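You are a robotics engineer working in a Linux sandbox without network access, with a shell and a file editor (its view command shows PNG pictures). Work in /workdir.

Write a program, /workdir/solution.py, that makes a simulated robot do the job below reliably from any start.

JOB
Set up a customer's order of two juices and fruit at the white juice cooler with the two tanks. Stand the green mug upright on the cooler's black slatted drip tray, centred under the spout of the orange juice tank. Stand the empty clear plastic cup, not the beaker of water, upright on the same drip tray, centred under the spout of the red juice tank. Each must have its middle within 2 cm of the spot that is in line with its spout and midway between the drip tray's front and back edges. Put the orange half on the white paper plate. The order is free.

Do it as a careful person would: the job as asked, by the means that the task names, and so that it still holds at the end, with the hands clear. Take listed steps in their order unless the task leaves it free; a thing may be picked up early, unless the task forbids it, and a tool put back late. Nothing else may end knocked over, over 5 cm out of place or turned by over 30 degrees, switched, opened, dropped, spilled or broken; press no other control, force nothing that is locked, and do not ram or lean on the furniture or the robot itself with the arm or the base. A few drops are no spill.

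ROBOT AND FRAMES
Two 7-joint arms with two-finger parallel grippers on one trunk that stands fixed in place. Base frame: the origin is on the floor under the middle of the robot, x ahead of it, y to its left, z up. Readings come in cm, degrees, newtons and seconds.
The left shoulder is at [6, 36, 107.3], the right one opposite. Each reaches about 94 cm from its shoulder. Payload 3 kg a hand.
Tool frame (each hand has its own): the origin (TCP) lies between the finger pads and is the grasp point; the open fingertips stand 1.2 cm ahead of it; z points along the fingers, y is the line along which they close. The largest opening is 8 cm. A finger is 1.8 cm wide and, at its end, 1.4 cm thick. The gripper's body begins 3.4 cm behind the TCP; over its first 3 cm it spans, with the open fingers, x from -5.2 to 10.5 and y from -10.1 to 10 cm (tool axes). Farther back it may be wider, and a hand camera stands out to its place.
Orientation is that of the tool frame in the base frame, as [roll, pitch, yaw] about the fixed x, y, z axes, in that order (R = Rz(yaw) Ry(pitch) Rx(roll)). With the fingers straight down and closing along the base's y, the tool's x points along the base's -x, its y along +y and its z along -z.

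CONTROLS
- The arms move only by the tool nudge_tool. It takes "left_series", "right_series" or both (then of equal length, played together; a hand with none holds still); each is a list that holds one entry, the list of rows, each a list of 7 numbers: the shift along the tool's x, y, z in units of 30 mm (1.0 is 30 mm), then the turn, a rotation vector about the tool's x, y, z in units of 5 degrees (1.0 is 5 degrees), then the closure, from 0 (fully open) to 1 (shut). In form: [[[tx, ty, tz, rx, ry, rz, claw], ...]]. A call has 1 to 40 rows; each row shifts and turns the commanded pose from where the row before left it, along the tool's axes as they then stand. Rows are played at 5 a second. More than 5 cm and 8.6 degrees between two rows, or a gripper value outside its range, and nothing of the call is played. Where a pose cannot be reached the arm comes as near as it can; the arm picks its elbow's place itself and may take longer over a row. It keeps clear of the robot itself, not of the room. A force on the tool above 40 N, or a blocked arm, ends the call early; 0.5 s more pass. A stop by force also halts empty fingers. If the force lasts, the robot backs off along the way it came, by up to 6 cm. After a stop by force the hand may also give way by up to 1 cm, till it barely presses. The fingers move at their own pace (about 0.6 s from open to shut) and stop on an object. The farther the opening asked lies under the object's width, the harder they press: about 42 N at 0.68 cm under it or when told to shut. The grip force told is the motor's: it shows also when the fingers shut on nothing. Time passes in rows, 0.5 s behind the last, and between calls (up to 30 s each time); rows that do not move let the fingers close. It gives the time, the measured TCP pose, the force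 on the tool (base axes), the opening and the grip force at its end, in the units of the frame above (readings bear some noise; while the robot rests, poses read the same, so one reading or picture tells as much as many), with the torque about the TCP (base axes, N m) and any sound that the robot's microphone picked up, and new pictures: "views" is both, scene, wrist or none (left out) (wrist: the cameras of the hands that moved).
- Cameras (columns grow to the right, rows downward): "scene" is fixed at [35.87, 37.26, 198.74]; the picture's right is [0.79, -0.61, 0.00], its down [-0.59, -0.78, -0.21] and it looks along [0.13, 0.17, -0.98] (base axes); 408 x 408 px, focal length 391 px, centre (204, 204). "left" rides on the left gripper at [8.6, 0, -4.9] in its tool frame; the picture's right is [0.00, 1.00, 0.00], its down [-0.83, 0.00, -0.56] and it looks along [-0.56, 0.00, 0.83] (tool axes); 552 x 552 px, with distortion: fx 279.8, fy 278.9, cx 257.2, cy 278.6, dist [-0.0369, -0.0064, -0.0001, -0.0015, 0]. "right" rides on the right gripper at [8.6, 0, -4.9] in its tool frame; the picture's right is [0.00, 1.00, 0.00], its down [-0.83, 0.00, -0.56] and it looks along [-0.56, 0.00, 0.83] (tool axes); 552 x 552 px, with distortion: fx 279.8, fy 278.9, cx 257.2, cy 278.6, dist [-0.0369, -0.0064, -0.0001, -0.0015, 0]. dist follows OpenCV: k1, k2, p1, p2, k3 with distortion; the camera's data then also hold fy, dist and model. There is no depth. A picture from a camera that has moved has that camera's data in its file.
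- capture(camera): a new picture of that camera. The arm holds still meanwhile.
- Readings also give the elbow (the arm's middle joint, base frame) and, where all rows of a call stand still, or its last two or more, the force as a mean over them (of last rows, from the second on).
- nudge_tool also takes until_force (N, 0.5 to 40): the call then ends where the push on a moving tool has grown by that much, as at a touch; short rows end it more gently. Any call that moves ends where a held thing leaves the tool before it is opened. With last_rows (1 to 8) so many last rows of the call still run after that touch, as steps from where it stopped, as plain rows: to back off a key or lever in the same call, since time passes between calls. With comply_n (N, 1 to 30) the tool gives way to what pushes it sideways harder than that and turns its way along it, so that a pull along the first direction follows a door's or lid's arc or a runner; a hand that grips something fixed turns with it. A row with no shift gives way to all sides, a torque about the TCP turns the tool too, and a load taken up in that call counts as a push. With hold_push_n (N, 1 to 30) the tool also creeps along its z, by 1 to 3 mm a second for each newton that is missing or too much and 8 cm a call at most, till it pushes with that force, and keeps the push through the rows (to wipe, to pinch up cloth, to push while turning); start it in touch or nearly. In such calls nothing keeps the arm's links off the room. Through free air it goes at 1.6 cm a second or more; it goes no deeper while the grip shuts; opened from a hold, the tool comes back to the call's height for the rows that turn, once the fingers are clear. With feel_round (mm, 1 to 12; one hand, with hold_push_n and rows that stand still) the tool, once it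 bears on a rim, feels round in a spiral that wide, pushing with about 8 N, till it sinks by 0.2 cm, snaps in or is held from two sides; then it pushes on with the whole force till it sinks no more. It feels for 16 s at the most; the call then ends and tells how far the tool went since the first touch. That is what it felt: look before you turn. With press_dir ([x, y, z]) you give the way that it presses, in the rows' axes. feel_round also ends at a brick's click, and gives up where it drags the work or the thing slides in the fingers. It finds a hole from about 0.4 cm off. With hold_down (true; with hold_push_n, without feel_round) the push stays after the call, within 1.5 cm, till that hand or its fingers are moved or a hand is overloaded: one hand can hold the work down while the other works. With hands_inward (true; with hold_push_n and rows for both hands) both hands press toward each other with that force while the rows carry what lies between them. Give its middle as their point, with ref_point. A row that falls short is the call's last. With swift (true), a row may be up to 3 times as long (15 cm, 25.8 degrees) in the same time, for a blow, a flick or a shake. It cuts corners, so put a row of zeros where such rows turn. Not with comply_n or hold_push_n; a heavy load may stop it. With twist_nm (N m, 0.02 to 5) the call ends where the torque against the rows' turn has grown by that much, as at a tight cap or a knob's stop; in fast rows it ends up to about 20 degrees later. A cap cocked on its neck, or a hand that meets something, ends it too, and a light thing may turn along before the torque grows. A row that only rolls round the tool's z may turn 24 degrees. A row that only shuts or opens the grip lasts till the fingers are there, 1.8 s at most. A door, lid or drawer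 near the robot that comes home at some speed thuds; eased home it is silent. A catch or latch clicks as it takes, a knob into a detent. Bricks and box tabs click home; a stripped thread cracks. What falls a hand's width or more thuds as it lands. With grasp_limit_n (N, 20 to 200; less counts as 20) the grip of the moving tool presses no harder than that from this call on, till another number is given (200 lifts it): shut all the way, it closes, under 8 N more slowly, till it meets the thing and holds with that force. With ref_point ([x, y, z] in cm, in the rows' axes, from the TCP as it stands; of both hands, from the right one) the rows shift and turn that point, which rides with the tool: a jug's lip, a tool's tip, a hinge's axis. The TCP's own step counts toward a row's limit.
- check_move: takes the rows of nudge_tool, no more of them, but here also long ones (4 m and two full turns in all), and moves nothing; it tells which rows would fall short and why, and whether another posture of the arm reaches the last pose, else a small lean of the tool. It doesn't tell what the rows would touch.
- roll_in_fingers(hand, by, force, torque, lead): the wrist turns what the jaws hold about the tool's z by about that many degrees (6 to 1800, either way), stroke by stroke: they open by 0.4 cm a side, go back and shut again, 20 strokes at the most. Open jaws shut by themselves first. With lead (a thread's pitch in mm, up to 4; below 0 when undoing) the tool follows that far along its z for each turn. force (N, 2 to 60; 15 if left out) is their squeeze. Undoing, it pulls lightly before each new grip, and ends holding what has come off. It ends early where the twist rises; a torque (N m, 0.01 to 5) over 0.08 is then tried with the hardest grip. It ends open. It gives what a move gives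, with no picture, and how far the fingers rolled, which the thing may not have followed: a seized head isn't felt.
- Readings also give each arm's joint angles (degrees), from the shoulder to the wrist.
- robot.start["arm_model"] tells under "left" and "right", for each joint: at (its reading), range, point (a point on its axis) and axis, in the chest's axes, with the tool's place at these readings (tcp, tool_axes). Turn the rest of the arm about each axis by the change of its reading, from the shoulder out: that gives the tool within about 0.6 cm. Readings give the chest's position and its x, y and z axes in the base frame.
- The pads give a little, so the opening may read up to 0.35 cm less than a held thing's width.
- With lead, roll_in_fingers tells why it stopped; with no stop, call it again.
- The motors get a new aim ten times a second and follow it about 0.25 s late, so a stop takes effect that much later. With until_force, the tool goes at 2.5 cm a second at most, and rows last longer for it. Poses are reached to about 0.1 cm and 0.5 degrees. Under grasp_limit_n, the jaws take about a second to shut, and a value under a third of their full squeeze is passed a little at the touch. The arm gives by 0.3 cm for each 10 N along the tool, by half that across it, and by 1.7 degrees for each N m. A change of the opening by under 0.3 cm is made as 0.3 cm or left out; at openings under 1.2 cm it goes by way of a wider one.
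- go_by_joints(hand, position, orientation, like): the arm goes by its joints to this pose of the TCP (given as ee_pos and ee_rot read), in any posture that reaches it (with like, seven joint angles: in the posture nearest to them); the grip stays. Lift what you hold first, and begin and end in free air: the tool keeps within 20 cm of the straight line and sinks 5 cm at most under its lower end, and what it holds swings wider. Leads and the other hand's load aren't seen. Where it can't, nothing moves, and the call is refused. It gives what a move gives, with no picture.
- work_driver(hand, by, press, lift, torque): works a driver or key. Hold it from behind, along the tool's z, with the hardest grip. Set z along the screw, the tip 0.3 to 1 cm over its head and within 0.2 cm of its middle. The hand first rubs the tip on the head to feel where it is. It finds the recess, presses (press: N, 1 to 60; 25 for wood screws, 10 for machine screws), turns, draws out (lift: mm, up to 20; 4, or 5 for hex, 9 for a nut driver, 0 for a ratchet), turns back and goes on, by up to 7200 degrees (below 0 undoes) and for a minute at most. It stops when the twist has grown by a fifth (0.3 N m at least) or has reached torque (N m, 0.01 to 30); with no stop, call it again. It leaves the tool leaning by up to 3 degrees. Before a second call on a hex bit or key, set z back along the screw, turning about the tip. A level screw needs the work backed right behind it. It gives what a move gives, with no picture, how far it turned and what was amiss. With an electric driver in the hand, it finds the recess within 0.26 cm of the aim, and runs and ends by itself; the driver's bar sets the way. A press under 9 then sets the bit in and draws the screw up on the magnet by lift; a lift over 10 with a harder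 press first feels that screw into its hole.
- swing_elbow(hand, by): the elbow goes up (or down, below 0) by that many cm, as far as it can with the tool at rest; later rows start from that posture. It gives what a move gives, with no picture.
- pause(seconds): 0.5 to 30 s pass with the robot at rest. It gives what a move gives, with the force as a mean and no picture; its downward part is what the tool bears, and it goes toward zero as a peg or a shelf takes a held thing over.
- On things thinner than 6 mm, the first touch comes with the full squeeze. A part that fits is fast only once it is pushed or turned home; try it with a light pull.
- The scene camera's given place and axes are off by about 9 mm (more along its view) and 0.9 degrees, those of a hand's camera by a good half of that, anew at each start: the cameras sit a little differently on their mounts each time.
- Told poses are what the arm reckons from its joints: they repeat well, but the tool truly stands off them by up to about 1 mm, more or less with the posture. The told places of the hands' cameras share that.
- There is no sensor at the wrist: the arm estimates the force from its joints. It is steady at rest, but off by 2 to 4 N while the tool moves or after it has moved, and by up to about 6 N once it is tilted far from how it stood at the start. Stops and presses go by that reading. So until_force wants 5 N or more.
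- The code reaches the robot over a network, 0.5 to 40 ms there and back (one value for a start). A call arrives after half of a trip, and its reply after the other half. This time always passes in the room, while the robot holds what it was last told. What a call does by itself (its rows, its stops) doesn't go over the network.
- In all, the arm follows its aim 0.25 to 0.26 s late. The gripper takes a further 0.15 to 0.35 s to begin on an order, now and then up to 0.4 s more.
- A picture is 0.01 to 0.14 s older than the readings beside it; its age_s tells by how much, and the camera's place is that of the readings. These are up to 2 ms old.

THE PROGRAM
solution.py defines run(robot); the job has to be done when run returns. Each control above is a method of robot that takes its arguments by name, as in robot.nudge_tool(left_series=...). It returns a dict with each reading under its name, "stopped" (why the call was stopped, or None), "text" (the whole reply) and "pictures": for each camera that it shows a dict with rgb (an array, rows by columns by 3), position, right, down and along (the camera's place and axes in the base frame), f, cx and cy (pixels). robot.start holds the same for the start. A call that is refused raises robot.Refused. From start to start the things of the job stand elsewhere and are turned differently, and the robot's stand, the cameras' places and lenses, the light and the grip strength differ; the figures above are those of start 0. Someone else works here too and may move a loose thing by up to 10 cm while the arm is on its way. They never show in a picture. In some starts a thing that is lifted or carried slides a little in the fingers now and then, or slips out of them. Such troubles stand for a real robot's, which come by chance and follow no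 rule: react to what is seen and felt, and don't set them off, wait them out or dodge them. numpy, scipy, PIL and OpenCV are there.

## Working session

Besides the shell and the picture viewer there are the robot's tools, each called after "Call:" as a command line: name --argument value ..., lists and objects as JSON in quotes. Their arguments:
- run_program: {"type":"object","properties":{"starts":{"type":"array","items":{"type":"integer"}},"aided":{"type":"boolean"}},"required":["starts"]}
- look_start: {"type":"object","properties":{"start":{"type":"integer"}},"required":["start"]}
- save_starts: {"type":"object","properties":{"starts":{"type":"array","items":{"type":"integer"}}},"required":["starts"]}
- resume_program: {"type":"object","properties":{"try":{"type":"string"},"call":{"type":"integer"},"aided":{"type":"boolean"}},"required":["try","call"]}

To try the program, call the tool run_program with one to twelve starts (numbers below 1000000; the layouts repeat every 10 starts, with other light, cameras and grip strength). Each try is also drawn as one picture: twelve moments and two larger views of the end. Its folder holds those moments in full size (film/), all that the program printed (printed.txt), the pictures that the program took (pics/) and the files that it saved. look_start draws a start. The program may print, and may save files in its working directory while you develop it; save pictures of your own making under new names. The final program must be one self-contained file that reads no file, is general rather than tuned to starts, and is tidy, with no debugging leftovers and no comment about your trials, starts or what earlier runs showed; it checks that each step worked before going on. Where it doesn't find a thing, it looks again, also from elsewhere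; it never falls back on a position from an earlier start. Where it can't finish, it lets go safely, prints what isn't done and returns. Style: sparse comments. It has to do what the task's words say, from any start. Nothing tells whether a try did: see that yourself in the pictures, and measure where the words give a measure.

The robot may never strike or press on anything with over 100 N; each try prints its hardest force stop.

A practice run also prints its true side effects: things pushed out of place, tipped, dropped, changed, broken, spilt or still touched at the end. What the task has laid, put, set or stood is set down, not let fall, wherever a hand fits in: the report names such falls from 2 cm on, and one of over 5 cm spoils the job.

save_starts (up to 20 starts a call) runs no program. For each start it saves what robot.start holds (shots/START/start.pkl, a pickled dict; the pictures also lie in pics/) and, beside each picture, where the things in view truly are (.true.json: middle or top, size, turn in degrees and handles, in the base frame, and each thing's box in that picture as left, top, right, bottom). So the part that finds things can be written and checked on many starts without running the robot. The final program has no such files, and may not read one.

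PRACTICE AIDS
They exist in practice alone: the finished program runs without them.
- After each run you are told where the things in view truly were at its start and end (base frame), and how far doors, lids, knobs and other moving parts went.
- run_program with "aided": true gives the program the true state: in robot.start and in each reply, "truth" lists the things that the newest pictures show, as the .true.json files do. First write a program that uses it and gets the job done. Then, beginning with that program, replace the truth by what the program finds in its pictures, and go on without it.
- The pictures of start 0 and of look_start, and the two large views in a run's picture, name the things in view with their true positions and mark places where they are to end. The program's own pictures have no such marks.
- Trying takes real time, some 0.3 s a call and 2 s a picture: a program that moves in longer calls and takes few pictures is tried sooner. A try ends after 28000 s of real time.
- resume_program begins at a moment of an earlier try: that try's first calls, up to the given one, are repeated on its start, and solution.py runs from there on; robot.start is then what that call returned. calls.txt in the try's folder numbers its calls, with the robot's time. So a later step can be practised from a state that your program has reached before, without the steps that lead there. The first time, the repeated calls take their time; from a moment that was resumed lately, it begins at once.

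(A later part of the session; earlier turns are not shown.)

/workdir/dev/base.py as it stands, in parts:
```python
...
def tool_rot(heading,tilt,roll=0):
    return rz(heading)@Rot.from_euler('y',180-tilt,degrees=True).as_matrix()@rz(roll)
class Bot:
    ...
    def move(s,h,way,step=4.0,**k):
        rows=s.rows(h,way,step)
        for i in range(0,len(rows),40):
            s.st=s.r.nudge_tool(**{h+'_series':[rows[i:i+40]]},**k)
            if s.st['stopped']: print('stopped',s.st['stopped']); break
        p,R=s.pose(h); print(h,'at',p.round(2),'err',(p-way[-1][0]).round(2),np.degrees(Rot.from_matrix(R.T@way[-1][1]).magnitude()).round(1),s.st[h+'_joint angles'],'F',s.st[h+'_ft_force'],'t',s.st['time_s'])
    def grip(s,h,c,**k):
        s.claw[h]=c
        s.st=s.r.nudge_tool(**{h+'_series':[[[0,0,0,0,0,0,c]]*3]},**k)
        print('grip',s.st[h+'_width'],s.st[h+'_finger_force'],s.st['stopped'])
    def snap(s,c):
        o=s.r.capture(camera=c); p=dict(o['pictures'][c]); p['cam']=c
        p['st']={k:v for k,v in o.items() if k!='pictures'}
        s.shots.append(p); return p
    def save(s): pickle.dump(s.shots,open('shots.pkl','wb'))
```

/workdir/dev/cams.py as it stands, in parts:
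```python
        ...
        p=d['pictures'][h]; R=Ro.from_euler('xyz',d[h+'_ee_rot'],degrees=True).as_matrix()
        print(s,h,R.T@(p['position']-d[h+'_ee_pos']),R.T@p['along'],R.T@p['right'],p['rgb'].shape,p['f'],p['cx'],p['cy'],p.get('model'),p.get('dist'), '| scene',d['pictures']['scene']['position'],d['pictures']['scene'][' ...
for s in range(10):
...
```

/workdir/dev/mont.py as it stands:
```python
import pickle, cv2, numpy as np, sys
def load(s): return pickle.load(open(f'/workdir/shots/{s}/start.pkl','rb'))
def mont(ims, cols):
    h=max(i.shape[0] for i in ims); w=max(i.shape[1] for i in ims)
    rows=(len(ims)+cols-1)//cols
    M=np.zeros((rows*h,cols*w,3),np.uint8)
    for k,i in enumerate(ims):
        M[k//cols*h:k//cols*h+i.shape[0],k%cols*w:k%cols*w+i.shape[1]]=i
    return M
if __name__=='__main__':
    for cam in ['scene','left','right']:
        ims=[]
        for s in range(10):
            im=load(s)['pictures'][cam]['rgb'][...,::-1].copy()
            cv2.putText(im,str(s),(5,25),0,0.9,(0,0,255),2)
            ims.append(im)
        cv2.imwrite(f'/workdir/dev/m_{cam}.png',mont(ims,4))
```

Call:
run_program --starts '[5]' --aided true

```text
start 5: the program ran to its end; ended at 16 s after 18 calls; force stops 0; side effects: none; picture: runs/003_start5/film.png
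truly, at the start (base frame, cm): mug middle [59.8, 13.0, 84.7], turned -90.0 degrees; left juice cooler drip tray top [56.5, -17.0, 84.2], turned -90.0 degrees; clear drink cup middle [55.4, -2.0, 84.8], turned -103.0 degrees; right juice cooler drip tray top [56.5, -37.0, 84.2], turned -90.0 degrees; orange half middle [94.7, 28.6, 81.7], turned 113.0 degrees; paper plate middle [64.3, 47.7, 80.9], turned 129.0 degrees; left juice cooler paddle middle [60.6, -17.0, 103.6], turned to -0.0 degrees (shut 0.0, open 22.0); right juice cooler paddle middle [60.6, -37.0, 103.6], turned to -0.0 degrees (shut 0.0, open 22.0)
truly, at the end (base frame, cm): mug middle [59.8, 13.0, 84.7], turned -90.0 degrees; left juice cooler drip tray top [56.5, -17.0, 84.2], turned -90.0 degrees; clear drink cup middle [55.4, -2.0, 84.8], turned -103.0 degrees; right juice cooler drip tray top [56.5, -37.0, 84.2], turned -90.0 degrees; orange half middle [94.7, 28.6, 81.7], turned 113.0 degrees; paper plate middle [64.3, 47.7, 80.9], turned 129.0 degrees; left juice cooler paddle middle [60.6, -17.0, 103.6], turned to -0.0 degrees (shut 0.0, open 22.0); right juice cooler paddle middle [60.6, -37.0, 103.6], turned to -0.0 degrees (shut 0.0, open 22.0)
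truly, parts that move: left juice cooler paddle turns from 0 (shut) to 22 (open) degrees: -0 at the start, -0 to -0 on the way, -0 at the end; right juice cooler paddle turns from 0 (shut) to 22 (open) degrees: -0 at the start, -0 to -0 on the way, -0 at the end; kettle switch turns from 0 (shut) to 14 (open) degrees: 0 at the start, 0 to 0 on the way, 0 at the end
dict_keys(['stopped', 'text', 'taken', 'truth'])
right at [ 34.79 -26.62 105.14] err [0.29 0.38 0.14] 1.2 [68.7, -85.2, -43.9, 173.7, -70.1, 77.6, 67.4] F [-1.9, 1.0, 0.6] t 2.4
right at [ 34.86 -26.73 105.09] err [-1.64  0.27  0.09] 25.8 [70.6, -87.6, -45.2, 173.8, -72.1, 80.1, 68.2] F [0.2, 0.1, -0.2] t 3.2
right at [ 36.46 -26.85 125.06] err [-0.04  0.15  0.06] 0.2 [76.2, -85.5, -21.9, 160.2, -73.2, 81.4, 66.0] F [-1.1, 0.1, 0.2] t 4.9
right at [ 36.52 -33.56 118.41] err [0.02 8.44 8.41] 8.5 [47.0, -98.7, -34.6, 173.8, -70.1, 60.1, 42.2] F [-1.6, 0.9, -0.3] t 6.1
left at [ 51.53  11.11 108.04] err [0.03 0.11 0.04] 0.3 [49.3, -14.0, -29.0, 140.8, 68.7, 42.6, -111.0] F [0.1, 1.5, -0.4] t 9.4
left at [ 36.44   3.   112.03] err [-0.06  0.    0.03] 0.1 [52.8, -32.3, -12.7, 153.8, 64.9, 36.3, -97.8] F [0.5, 1.8, -1.1] t 11.0
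right at [ 36.41 -27.05 108.02] err [-0.09 -0.05  0.02] 0.3 [63.5, -56.9, -39.5, 154.0, -33.1, 77.9, 47.1] F [0.5, 1.1, 1.2] t 13.2
right at [ 36.57 -26.98 108.  ] err [0.07 0.02 0.  ] 0.5 [82.4, -72.4, -50.0, 151.2, -46.5, 91.7, -29.7] F [0.2, 1.9, -0.3] t 16.4
```

```bash
cd /workdir; ls runs/003_start5 runs/003_start5/*/; cat runs/003_start5/calls.txt | cut -c1-150 | head -8; cat > dev/showshots.py <<'E'
import sys,pickle,cv2
from mont import mont
S=pickle.load(open(sys.argv[1]+'/shots.pkl','rb'))
idx=[int(a) for a in sys.argv[3:]] or range(len(S))
ims=[]
for i in idx:
    im=S[i]['rgb'][...,::-1].copy(); cv2.putText(im,str(i),(5,25),0,0.9,(0,0,255),2); ims.append(im)
cv2.imwrite('/workdir/dev/v.png',mont(ims,int(sys.argv[2])))
E
cd dev; python3 showshots.py ../runs/003_start5 3 1 3 4 5 6 7 8 9
```

```text
runs/003_start5:
calls.txt
film
film.png
pics
printed.txt
shots.pkl
solution.py

runs/003_start5/film/:
00_0s.png
01_0s.png
02_0s.png
03_0s.png
04_6s.png
05_6s.png
06_13s.png
07_13s.png
08_16s.png
09_16s.png
10_16s.png
11_16s.png

runs/003_start5/pics/:
000_left.json
000_left.png
000_right.json
000_right.png
000_scene.json
000_scene.png
001_scene.json
001_scene.png
003_right.json
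003_right.png
005_right.json
005_right.png
007_right.json
007_right.png
010_right.json
010_right.png
012_left.json
012_left.png
014_left.json
014_left.png
017_left.json
017_left.png
019_left.json
019_left.png
020_scene.json
020_scene.png
1 0.1 s capture
2 2.4 s nudge_tool
3 2.4 s capture
4 3.2 s nudge_tool
5 3.2 s capture
6 4.9 s nudge_tool
7 4.9 s capture
8 6.1 s nudge_tool
```

View /workdir/dev/v.png

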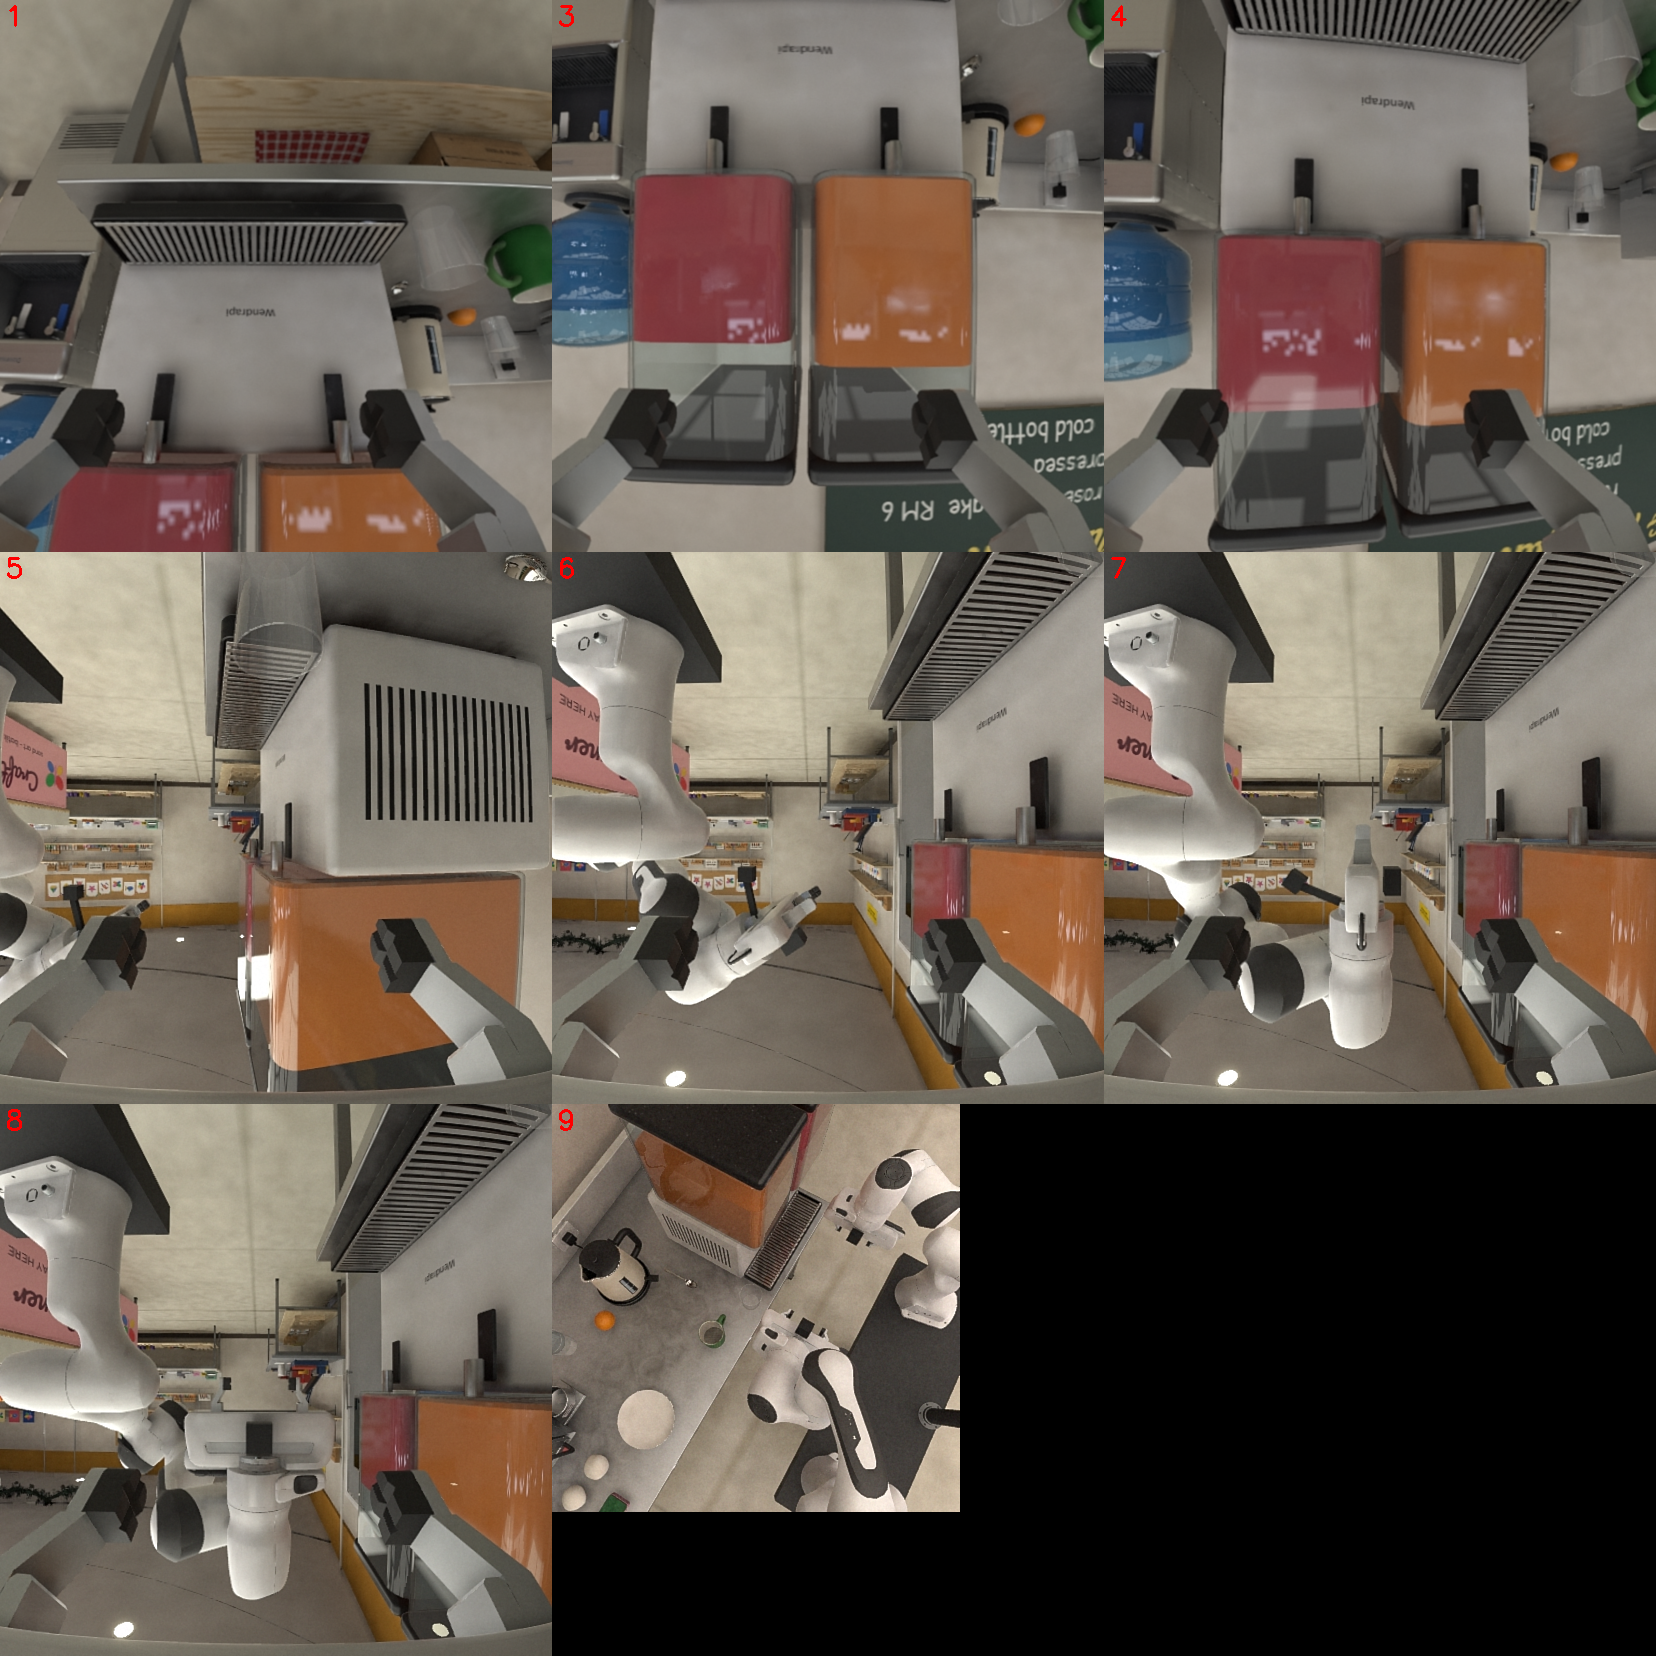

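View /workdir/runs/003_start5/film.png

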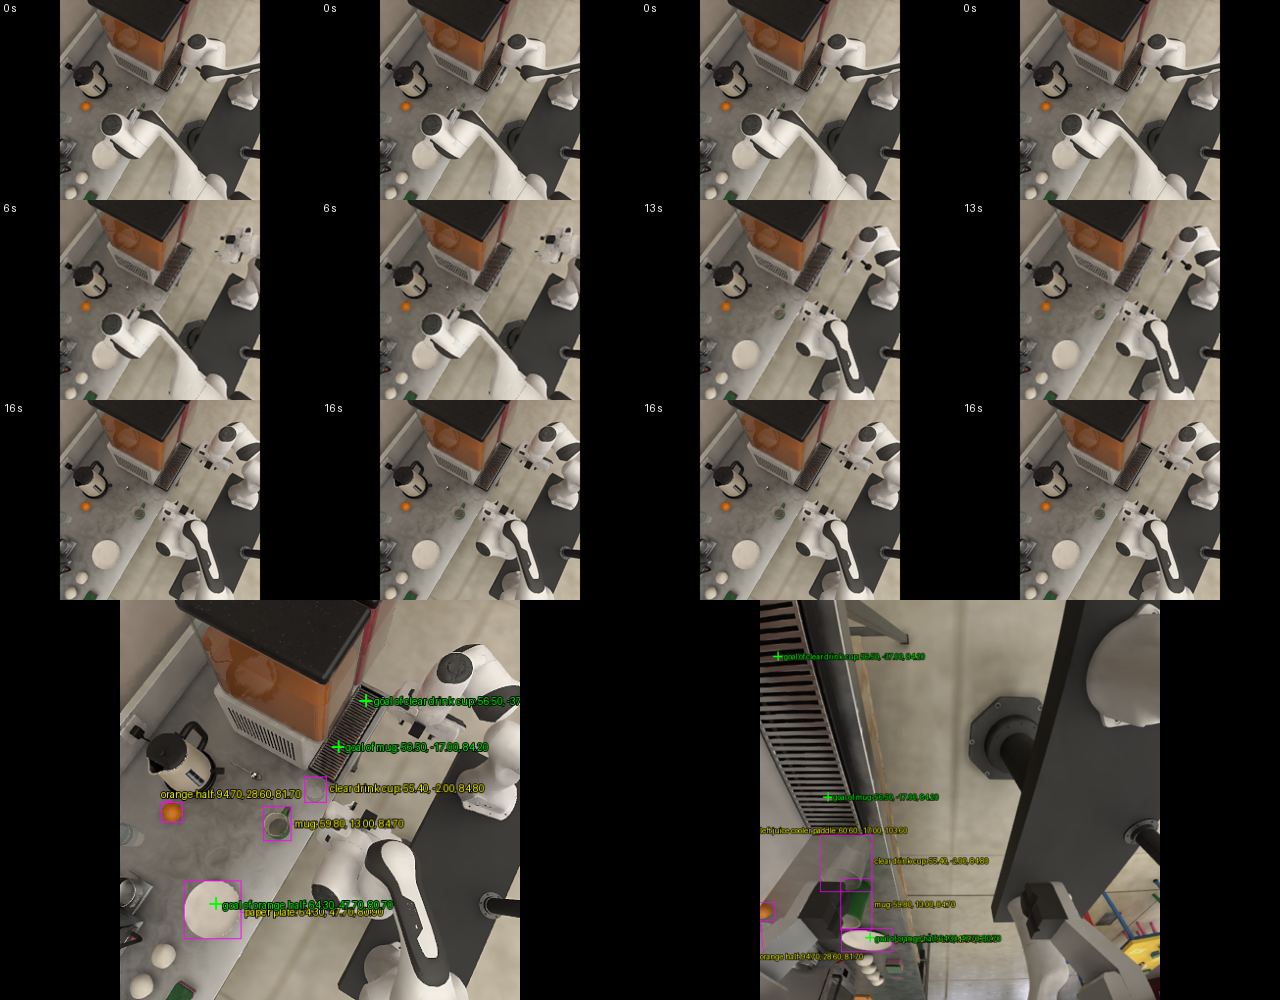

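```bash
cd /workdir/dev; cat > geo.py <<'E'
import numpy as np, cv2, pickle
from scipy.spatial.transform import Rotation as Rot
def K(p): return np.array([[p['f'],0,p['cx']],[0,p.get('fy',p['f']),p['cy']],[0,0,1.]])
def Rm(p): return np.array([p['right'],p['down'],p['along']])
def proj(p,X):
    X=np.atleast_2d(X).astype(float); c=(X-p['position'])@Rm(p).T
    return cv2.projectPoints(c,np.zeros(3),np.zeros(3),K(p),np.array(p.get('dist',np.zeros(5)),float))[0][:,0]
def ray(p,uv):
    u=cv2.undistortPoints(np.array(uv,float).reshape(-1,1,2),K(p),np.array(p.get('dist',np.zeros(5)),float))[:,0]
    return np.c_[u,np.ones(len(u))]@Rm(p)
def hit(p,uv,axis,val):
    d=ray(p,uv); t=(val-p['position'][axis])/d[:,axis]; return p['position']+d*t[:,None]
def ortho(p,o,a,b,ra,rb,s):
    A,B=np.meshgrid(np.arange(ra[0],ra[1],1/s),np.arange(rb[1],rb[0],-1/s))
    X=o+A[...,None]*a+B[...,None]*b
    uv=proj(p,X.reshape(-1,3)).reshape(*A.shape,2).astype(np.float32)
    im=cv2.remap(p['rgb'][...,::-1],uv[...,0],uv[...,1],cv2.INTER_CUBIC)
    st=1 if ra[1]-ra[0]<26 else 5
    for v in range(int(np.ceil(ra[0]/st))*st,int(ra[1]),st):
        x=int((v-ra[0])*s); cv2.line(im,(x,0),(x,8),(0,0,255),1); 
        if v%(2*st)==0: cv2.putText(im,str(v),(x-6,20),0,0.4,(0,0,255),1); 
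        for w in range(int(np.ceil(rb[0]/st))*st,int(rb[1]),st): cv2.circle(im,(x,int((rb[1]-w)*s)),1,(0,0,255),-1)
    for w in range(int(np.ceil(rb[0]/st))*st,int(rb[1]),st):
        if w%(2*st)==0: cv2.putText(im,str(w),(0,int((rb[1]-w)*s)+4),0,0.4,(0,0,255),1)
    return im
E
python3 - <<'E'
from geo import *
from mont import mont
S=pickle.load(open('../runs/003_start5/shots.pkl','rb'))
O=np.array([56.5,-27,0]); X,Y,Z=np.eye(3)
ims=[ortho(S[7],np.array([36.41,-27.05,108.02]),-X,Z,(-10,15),(-3,22),24),
ortho(S[8],np.array([36.57,-26.98,108]),-X,Z,(-12.5,12.5),(-3,22),24),
ortho(S[7],O+[0,10,0],X,Z,(-10,15),(92,117),24),
ortho(S[5],O+[0,18,0],X,Z,(-15,45),(75,135),10),
ortho(S[1],O+[5.5,0,0],-Y,Z,(-30,30),(75,135),10),
ortho(S[1],O+[0,0,84.2],-Y,X,(-30,30),(-20,20),10)]
cv2.imwrite('v.png',mont(ims,3))
E
```

```text
(no output)
```

View /workdir/dev/v.png

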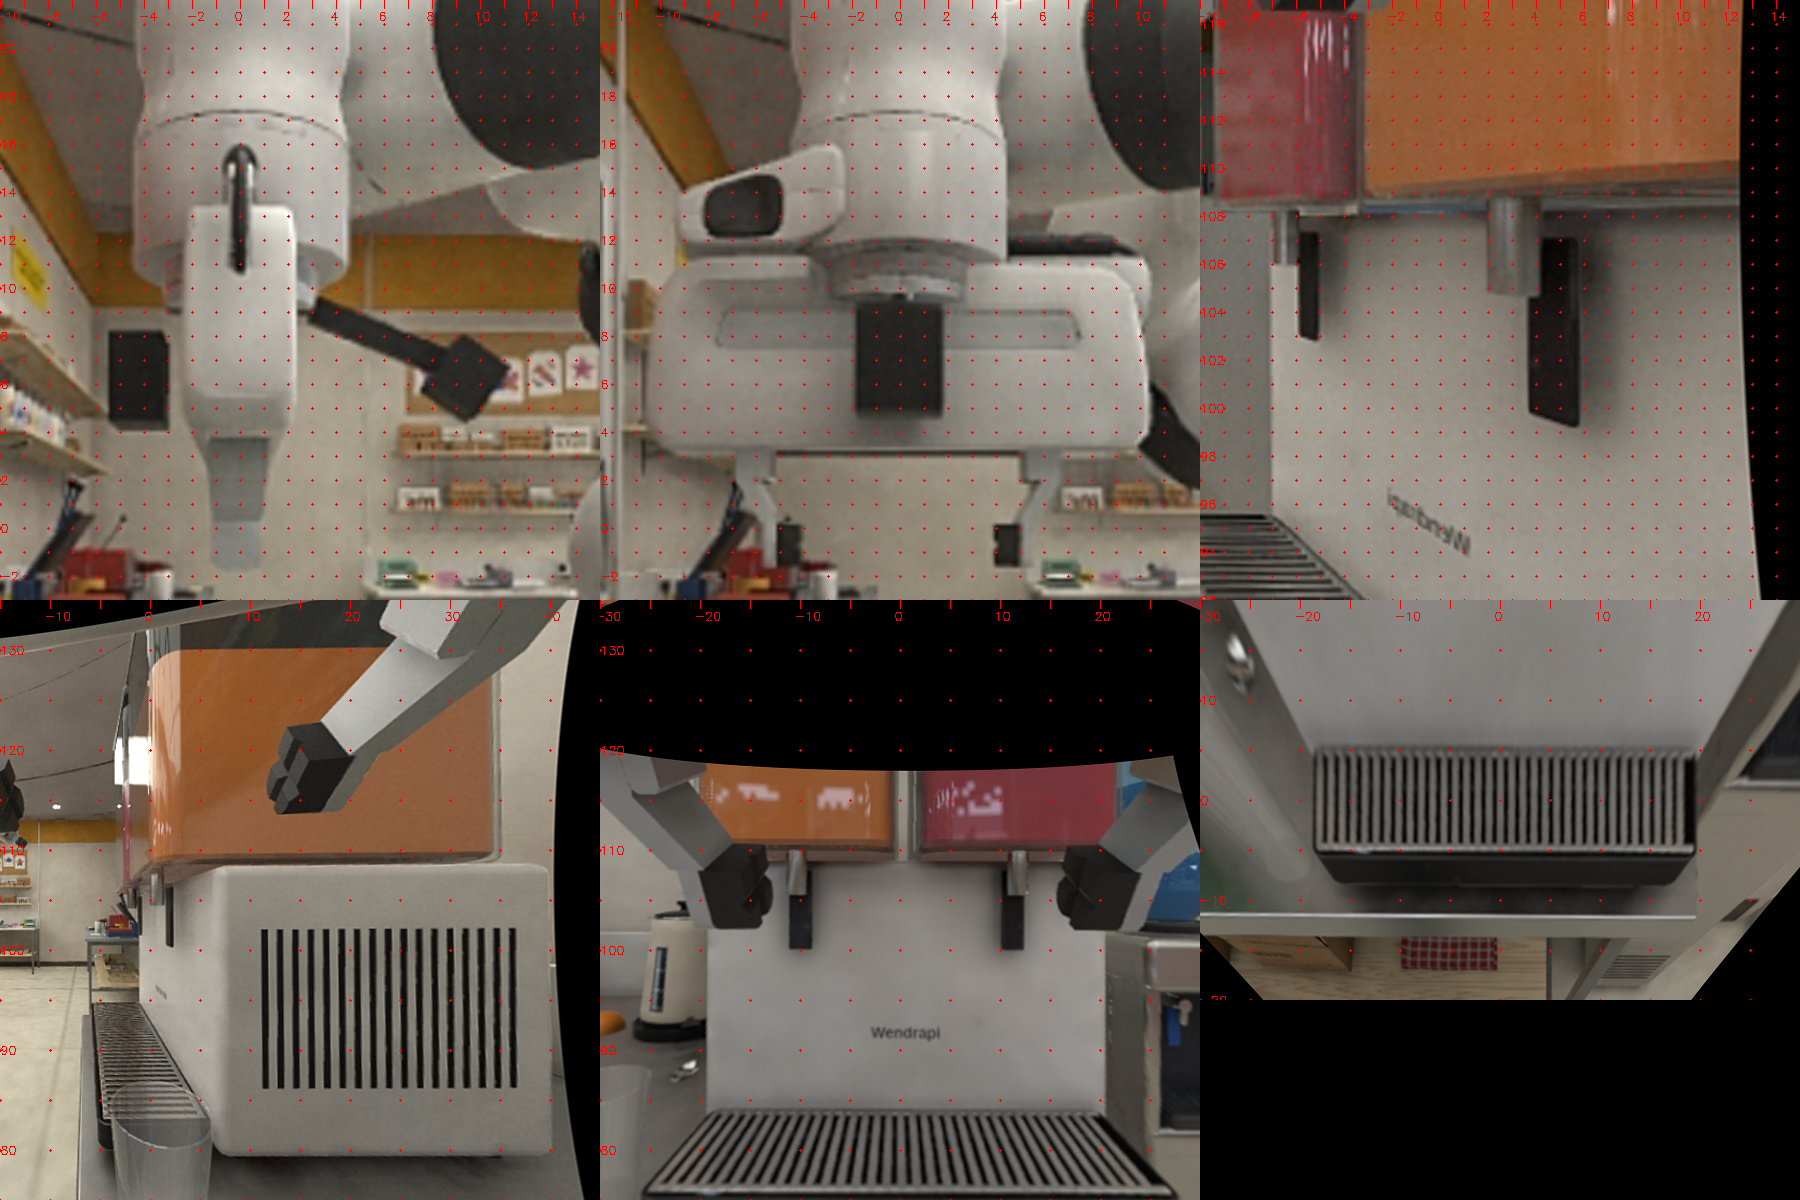

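```bash
cd /workdir/dev; python3 - <<'E'
from geo import *
from mont import *
import json
ims=[]
for s in range(20):
    d=load(s)
    for c in ['right','left','scene']:
        for t in json.load(open(f'../shots/{s}/pics/000_{c}.true.json'))['things']:
            if t['name']=='clear drink cup' and 'box' in t:
                l,tp,r,b=t['box']; im=d['pictures'][c]['rgb'][...,::-1]
                if l<0 or tp<0 or r>im.shape[1] or b>im.shape[0]: continue
                if c=='scene' and s>5: continue
                h=max(r-l,b-tp)*0.7; cx,cy=(l+r)/2,(tp+b)/2; k=130/h
                M=np.array([[k,0,130-k*cx],[0,k,130-k*cy]])
                o=cv2.warpAffine(im,M,(260,260),flags=cv2.INTER_CUBIC); o=np.clip((o.astype(float)-np.median(o))*2.2+120,0,255).astype(np.uint8)
                cv2.putText(o,f'{s}{c}',(3,15),0,0.5,(0,0,255),1); ims.append(o)
cv2.imwrite('v.png',mont(ims[:24],6))
S=pickle.load(open('../runs/003_start5/shots.pkl','rb'))
print(S[1]['st'])
E
```

```text
{'stopped': None, 'text': 'taken', 'taken': '', 'truth': [{'name': 'mug', 'centre': [59.8, 13.0, 84.7], 'size': [11.6, 7.8, 9.5], 'yaw': -90.0, 'tilt': 0, 'foot_top_z': [80.0, 89.5], 'handles': [[59.8, 7.7, 85.5]]}, {'name': 'left juice cooler drip tray', 'top': [56.5, -17.0, 84.2], 'size': [15.0, 9.0], 'yaw': -90.0}, {'name': 'clear drink cup', 'centre': [55.4, -2.0, 84.8], 'size': [7.4, 7.2, 9.5], 'yaw': -103.0, 'tilt': 0, 'foot_top_z': [80.0, 89.5]}, {'name': 'right juice cooler drip tray', 'top': [56.5, -37.0, 84.2], 'size': [15.0, 9.0], 'yaw': -90.0}, {'name': 'orange half', 'centre': [94.7, 28.6, 81.7], 'size': [6.8, 6.8, 3.4], 'yaw': 113.0, 'tilt': 0, 'foot_top_z': [80.0, 83.4]}, {'name': 'paper plate', 'centre': [64.3, 47.7, 80.9], 'size': [18.0, 17.5, 1.8], 'yaw': 129.0, 'tilt': 0, 'foot_top_z':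 [80.0, 81.8]}, {'name': 'left juice cooler paddle', 'centre': [60.6, -17.0, 103.6], 'handles': [[60.3, -17.0, 102.1]], 'moves': 'turns', 'axis': [0.0, -1.0, 0.0], 'pivot': [60.8, -17.0, 107.3], 'now': -0.0, 'shut_open': [0.0, 22.0]}, {'name': 'right juice cooler paddle', 'centre': [60.6, -37.0, 103.6], 'handles': [[60.3, -37.0, 102.1]], 'moves': 'turns', 'axis': [0.0, -1.0, 0.0], 'pivot': [60.8, -37.0, 107.3], 'now': -0.0, 'shut_open': [0.0, 22.0]}]}
```

View /workdir/dev/v.png

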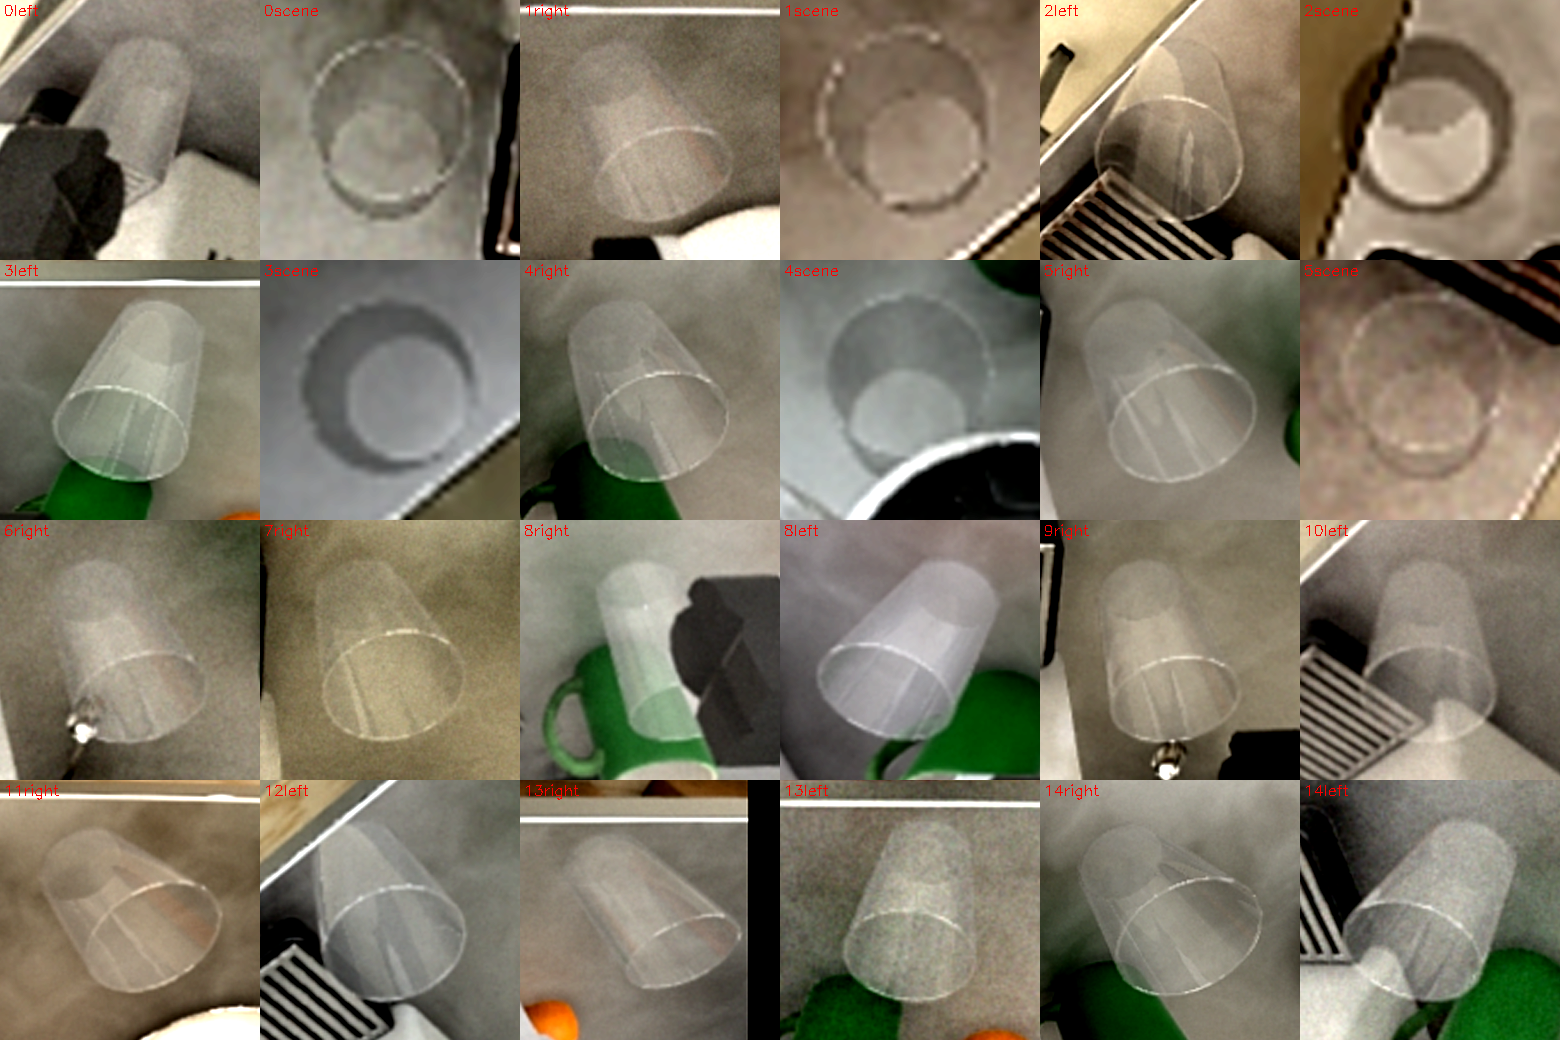

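```bash
cd /workdir; cat dev/base.py > solution.py; cat >> solution.py <<'E'
def truth(st,n): 
    return [t for t in st['truth'] if t['name']==n][0]
def run(robot):
    b=Bot(robot)
    O=np.array([56.5,-27,0]); up=np.array([0,0,1.])
    print(robot.check_move(right_series=[[[0,0,3,0,0,0,0],[10,0,0,0,-8,0,0],[0,20,0,0,0,0,0]]]))
    for h,name,r,goal,claw in [('right','clear drink cup',3.55,O+[0,-10,0],1),('left','mug',3.7,O+[0,10,0],1)]:
        R=tool_rot(0,30)
        c=np.array(truth(b.snap('scene')['st'],name)['centre']); c[2]=0
        g=c+[0,r,88.2]
        b.claw[h]=0.5
        if h=='right': b.move(h,[(np.array([45,0,104]),tool_rot(0,10))])
        b.move(h,[(g+10*up,R)]); b.snap(h)
        c2=np.array(truth(b.snap('scene')['st'],name)['centre']); print(c,c2); c2[2]=0; g=c2+[0,r,88.2]
        b.move(h,[(g+4*up,R)]); b.snap(h)
        b.move(h,[(g,R)],step=1,until_force=8); b.snap(h)
        b.grip(h,claw,grasp_limit_n=20 if h=='right' else 200); print(b.st['text']); print(truth(b.snap(h)['st'],name))
        b.move(h,[(g+5.5*up,R)],step=1.5);  print(truth(b.snap(h)['st'],name),b.st[h+'_width'])
        t=goal+[0,r,92.4]
        b.move(h,[(t+1.3*up,R)],step=2); print(truth(b.snap(h)['st'],name),b.st[h+'_width']); b.snap('left' if h=='right' else 'right')
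        b.move(h,[(t-0.5*up,R)],step=0.4,until_force=6); print(b.st['text']); print(truth(b.snap(h)['st'],name))
        b.grip(h,0.6)
        b.move(h,[(t+3.5*up,R),(t+[-12,0,6],R)],step=1.5); print(truth(b.snap(h)['st'],name))
        if h=='right': b.move(h,[(np.array([40,-45,108]),tool_rot(0,0))])
    b.save()
E
```

```text
(no output)
```

Call:
run_program --starts '[5]' --aided true

```text
start 5: the program ran to its end; ended at 42 s after 43 calls; force stops 0; side effects: none; picture: runs/004_start5/film.png
truly, at the start (base frame, cm): mug middle [59.8, 13.0, 84.7], turned -90.0 degrees; left juice cooler drip tray top [56.5, -17.0, 84.2], turned -90.0 degrees; clear drink cup middle [55.4, -2.0, 84.8], turned -103.0 degrees; right juice cooler drip tray top [56.5, -37.0, 84.2], turned -90.0 degrees; orange half middle [94.7, 28.6, 81.7], turned 113.0 degrees; paper plate middle [64.3, 47.7, 80.9], turned 129.0 degrees; left juice cooler paddle middle [60.6, -17.0, 103.6], turned to -0.0 degrees (shut 0.0, open 22.0); right juice cooler paddle middle [60.6, -37.0, 103.6], turned to -0.0 degrees (shut 0.0, open 22.0)
truly, at the end (base frame, cm): mug middle [59.8, 13.1, 84.7], turned -90.0 degrees; left juice cooler drip tray top [56.5, -17.0, 84.2], turned -90.0 degrees; clear drink cup middle [56.9, -36.2, 89.0], turned -99.0 degrees; right juice cooler drip tray top [56.5, -37.0, 84.2], turned -90.0 degrees; orange half middle [94.7, 28.6, 81.7], turned 113.0 degrees; paper plate middle [64.3, 47.7, 80.9], turned 129.0 degrees; left juice cooler paddle middle [60.6, -17.0, 103.6], turned to -0.0 degrees (shut 0.0, open 22.0); right juice cooler paddle middle [60.6, -37.0, 103.6], turned to -0.0 degrees (shut 0.0, open 22.0); teaspoon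 middle [81.0, 3.0, 80.7], turned -180.0 degrees
truly, parts that move: left juice cooler paddle turns from 0 (shut) to 22 (open) degrees: -0 at the start, -0 to -0 on the way, -0 at the end; right juice cooler paddle turns from 0 (shut) to 22 (open) degrees: -0 at the start, -0 to -0 on the way, -0 at the end; kettle switch turns from 0 (shut) to 14 (open) degrees: 0 at the start, 0 to 0 on the way, 0 at the end; kettle lid turns from 0 (shut) to 82 (open) degrees: -0 at the start, -0 to -0 on the way, -0 at the end
_rot: [180.0, 0.0, -179.8]
right_ft_force: [-1.3, 0.8, 0.4]
right_mean force: [-1.35, 0.77, 0.38]
right_torque: [-0.1, -0.05, 0.05]
right_width: 3.17
right_finger_force: 0.0
right_joint angles: [4.7, -37.5, -17.7, 150.9, -11.8, 65.8, -4.8]
right_elbow: [-6.8, -39.61, 137.09]
left joints allow a turn about the tool's z of: [290.0, -150.0]
chest position: [0.01, -0.0, 107.29]
chest axes: [[1.0, 0.0, 0.0], [0.0, 1.0, 0.0], [0.0, 0.0, 1.0]]
{'name': 'mug', 'centre': [59.8, 13.1, 84.7], 'size': [11.6, 7.8, 9.5], 'yaw': -90.0, 'tilt': 0, 'foot_top_z': [80.0, 89.5], 'handles': [[59.8, 7.7, 85.5]]}
left at [59.72 16.78 93.68] err [-0.08  0.08 -0.02] 0.4 [7.6, 10.1, 7.4, 135.3, -59.4, 9.9, 71.6] F [-2.2, 1.5, 0.0] t 32.3
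{'name': 'mug', 'centre': [59.8, 13.1, 84.7], 'size': [11.6, 7.8, 9.5], 'yaw': -90.0, 'tilt': 0, 'foot_top_z': [80.0, 89.5], 'handles': [[59.8, 7.7, 85.5]]} 0.0
left at [ 56.57 -13.42  93.67] err [ 0.07 -0.12 -0.03] 0.4 [31.6, 30.4, 17.0, 102.6, -52.8, 37.8, 85.2] F [-1.4, 0.4, 0.8] t 36.2
{'name': 'mug', 'centre': [59.8, 13.1, 84.7], 'size': [11.6, 7.8, 9.5], 'yaw': -90.0, 'tilt': 0, 'foot_top_z': [80.0, 89.5], 'handles': [[59.8, 7.7, 85.5]]} 0.0
left at [ 56.51 -13.22  91.89] err [ 0.01  0.08 -0.01] 0.3 [32.1, 31.8, 16.0, 103.0, -54.6, 36.0, 86.6] F [-1.1, 0.8, 0.9] t 37.8
time_s: 37.8
left_ee_pos: [56.51, -13.22, 91.89]
left_ee_rot: [179.9, 29.9, 179.7]
left_ft_force: [-1.1, 0.8, 0.9]
left_torque: [-0.06, -0.11, -0.15]
left_width: 0.0
left_finger_force: 25.0
left_joint angles: [32.1, 31.8, 16.0, 103.0, -54.6, 36.0, 86.6]
left_elbow: [24.59, 21.7, 130.01]
right_ee_pos: [40.04, -45.08, 108.03]
right_ee_rot: [180.0, 0.0, -179.8]
right_ft_force: [0.4, 1.3, -2.4]
right_torque: [-0.15, 0.09, 0.07]
right_width: 3.17
right_finger_force: 0.1
right_joint angles: [4.7, -37.5, -17.7, 150.9, -11.8, 65.8, -4.8]
right_elbow: [-6.8, -39.61, 137.09]
left joints allow a turn about the tool's z of: [300.0, -100.0]
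chest position: [0.01, -0.0, 107.29]
chest axes: [[1.0, 0.0, 0.0], [0.0, 1.0, 0.0], [0.0, 0.0, 1.0]]
{'name': 'mug', 'centre': [59.8, 13.1, 84.7], 'size': [11.6, 7.8, 9.5], 'yaw': -90.0, 'tilt': 0, 'foot_top_z': [80.0, 89.5], 'handles': [[59.8, 7.7, 85.5]]}
grip 3.2 0.1 None
left at [ 44.54 -13.3   98.42] err [0.04 0.   0.02] 0.3 [35.4, 14.5, 21.3, 118.4, -49.1, 40.7, 91.7] F [-0.3, 0.2, 0.1] t 42.3
{'name': 'mug', 'centre': [59.8, 13.1, 84.7], 'size': [11.6, 7.8, 9.5], 'yaw': -90.0, 'tilt': 0, 'foot_top_z': [80.0, 89.5], 'handles': [[59.8, 7.7, 85.5]]}
```

```bash
cd /workdir/dev; grep -v -E "^(left_|right_|chest|time_s|left joints|right joints)" ../runs/004_start5/printed.txt | cut -c1-1200 | head -32; python3 showshots.py ../runs/004_start5 4 1 3 4 5 6 7 8 10 12 15 16 17
```

```text
{'stopped': None, 'text': 'right hand would fall short: row 2, 3 (row 2: joint 2, 4 at its end (1 is at the shoulder); short by 11.4 cm and 15.0 degrees; no clear posture reaches the last pose from here)', 'right hand would fall short': 'row 2, 3 (row 2: joint 2, 4 at its end (1 is at the shoulder); short by 11.4 cm and 15.0 degrees; no clear posture reaches the last pose from here)', 'truth': [{'name': 'mug', 'centre': [59.8, 13.0, 84.7], 'size': [11.6, 7.8, 9.5], 'yaw': -90.0, 'tilt': 0, 'foot_top_z': [80.0, 89.5], 'handles': [[59.8, 7.7, 85.5]]}, {'name': 'left juice cooler drip tray', 'top': [56.5, -17.0, 84.2], 'size': [15.0, 9.0], 'yaw': -90.0}, {'name': 'clear drink cup', 'centre': [55.4, -2.0, 84.8], 'size': [7.4, 7.2, 9.5], 'yaw': -103.0, 'tilt': 0, 'foot_top_z': [80.0, 89.5]}, {'name': 'right juice cooler drip tray', 'top': [56.5, -37.0, 84.2], 'size': [15.0, 9.0], 'yaw': -90.0}, {'name': 'orange half', 'centre': [94.7, 28.6, 81.7], 'size': [6.8, 6.8, 3.4], 'yaw': 113.0, 'tilt':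 0, 'foot_top_z': [80.0, 83.4]}, {'name': 'paper plate', 'centre': [64.3, 47.7, 80.9], 'size': [18.0, 17.5, 1.8], 'yaw': 129.0, 'tilt': 0, 'foot_top_z': [80.0, 81.8]}, {'name': 'left juice cooler p
right at [ 44.99  -0.12 103.98] err [-0.01 -0.12 -0.02] 0.1 [22.1, -4.7, 21.9, 130.6, -7.4, 46.8, 48.8] F [-1.2, 1.3, 0.5] t 2.4
right at [55.42  1.57 98.16] err [ 0.02  0.02 -0.04] 0.4 [22.2, 12.1, 16.4, 123.6, -47.8, 28.7, 76.8] F [-1.7, 0.2, -0.4] t 3.7
[55.4 -2.   0. ] [55.4 -2.  84.8]
right at [55.44  1.55 92.32] err [0.04 0.   0.12] 0.5 [25.2, 18.6, 12.3, 122.9, -59.8, 24.8, 88.3] F [-0.5, 0.7, 0.9] t 4.7
right at [55.42  1.59 88.13] err [ 0.02  0.04 -0.07] 0.5 [26.9, 23.8, 9.9, 121.2, -65.1, 22.9, 94.1] F [1.1, 0.1, 1.7] t 7.7
grip 0.5 19.0 None
{'name': 'clear drink cup', 'centre': [55.7, -1.6, 84.8], 'size': [7.4, 7.2, 9.5], 'yaw': -99.0, 'tilt': 1, 'foot_top_z': [80.0, 89.7]}
right at [55.3   1.51 93.59] err [-0.1  -0.04 -0.11] 0.3 [24.6, 16.9, 13.1, 123.4, -56.3, 25.6, 85.5] F [-1.7, 0.5, -1.6] t 12.1
{'name': 'clear drink cup', 'centre': [55.5, -1.5, 90.0], 'size': [7.4, 7.2, 9.5], 'yaw': -101.0, 'tilt': 5, 'foot_top_z': [84.9, 95.1]} 0.47
right at [ 56.66 -33.35  93.52] err [ 0.16  0.1  -0.18] 0.3 [-4.1, 2.9, -1.3, 149.9, -46.3, -4.1, 41.8] F [0.7, 0.0, -1.5] t 17.1
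{'name': 'clear drink cup', 'centre': [56.9, -36.3, 89.9], 'size': [7.4, 7.2, 9.5], 'yaw': -100.0, 'tilt': 6, 'foot_top_z': [84.7, 95.0]} 0.47
stopped stopped in row 5 (right hand): the force on the tool changed by as much as was asked; the commanded pose now lies on the row's line, as far along as the tool got
right at [ 56.6  -33.36  92.77] err [0.1  0.09 0.87] 0.4 [0.9, 4.6, -7.8, 148.0, -57.7, -4.9, 52.0] F [0.3, 0.3, -0.2] t 18.6
stopped in row 5 (right hand): the force on the tool changed by as much as was asked; the commanded pose now lies on the row's line, as far along as the tool got
{'name': 'clear drink cup', 'centre': [56.9, -36.4, 89.2], 'size': [7.4, 7.2, 9.5], 'yaw': -100.0, 'tilt': 5, 'foot_top_z': [84.1, 94.3]}
grip 3.17 0.1 None
right at [ 44.49 -33.47  98.48] err [-0.01 -0.02  0.08] 0.2 [2.8, -28.7, -2.3, 173.7, -15.6, 5.3, 15.6] F [-0.7, 0.0, 0.0] t 23.9
{'name': 'clear drink cup', 'centre': [56.9, -36.2, 89.0], 'size': [7.4, 7.2, 9.5], 'yaw': -99.0, 'tilt': 0, 'foot_top_z': [84.2, 93.7]}
right at [ 39.97 -45.1  108.09] err [-0.03 -0.1   0.09] 0.3 [4.8, -37.8, -17.9, 151.0, -11.7, 65.8, -5.0] F [-1.0, 1.3, -0.9] t 25.3
left at [59.77 16.68 98.29] err [-0.03 -0.02  0.09] 0.4 [5.0, 3.9, 12.3, 136.8, -43.5, 14.1, 57.3] F [-0.7, 0.0, 1.4] t 27.1
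[59.8 13.   0. ] [59.8 13.  84.7]
left at [59.81 16.68 92.1 ] err [ 0.01 -0.02 -0.1 ] 0.4 [8.3, 12.5, 6.5, 134.1, -62.9, 9.2, 74.4] F [-1.4, 0.0, 1.4] t 28.1
stopped stopped in row 3 (left hand): the force on the tool changed by as much as was asked; the commanded pose now lies on the row's line, as far along as the tool got
left at [59.83 16.63 91.03] err [ 0.03 -0.07  2.83] 0.4 [9.3, 14.1, 5.2, 133.3, -66.3, 8.7, 77.6] F [-0.7, 0.0, 1.0] t 29.5
grip 0.0 23.8 None
{'name': 'mug', 'centre': [59.8, 13.1, 84.7], 'size': [11.6, 7.8, 9.5], 'yaw': -90.0, 'tilt': 0, 'foot_top_z': [80.0, 89.5], 'handles': [[59.8, 7.7, 85.5]]}
left at [59.72 16.78 93.68] err [-0.08  0.08 -0.02] 0.4 [7.6, 10.1, 7.4, 135.3, -59.4, 9.9, 71.6] F [-2.2, 1.5, 0.0] t 32.3
{'name': 'mug', 'centre': [59.8, 13.1, 84.7], 'size': [11.6, 7.8, 9.5], 'yaw': -90.0, 'tilt': 0, 'foot_top_z': [80.0, 89.5], 'handles': [[59.8, 7.7, 85.5]]} 0.0
left at [ 56.57 -13.42  93.67] err [ 0.07 -0.12 -0.03] 0.4 [31.6, 30.4, 17.0, 102.6, -52.8, 37.8, 85.2] F [-1.4, 0.4, 0.8] t 36.2
{'name': 'mug', 'centre': [59.8, 13.1, 84.7], 'size': [11.6, 7.8, 9.5], 'yaw': -90.0, 'tilt': 0, 'foot_top_z': [80.0, 89.5], 'handles': [[59.8, 7.7, 85.5]]} 0.0
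left at [ 56.51 -13.22  91.89] err [ 0.01  0.08 -0.01] 0.3 [32.1, 31.8, 16.0, 103.0, -54.6, 36.0, 86.6] F [-1.1, 0.8, 0.9] t 37.8
```

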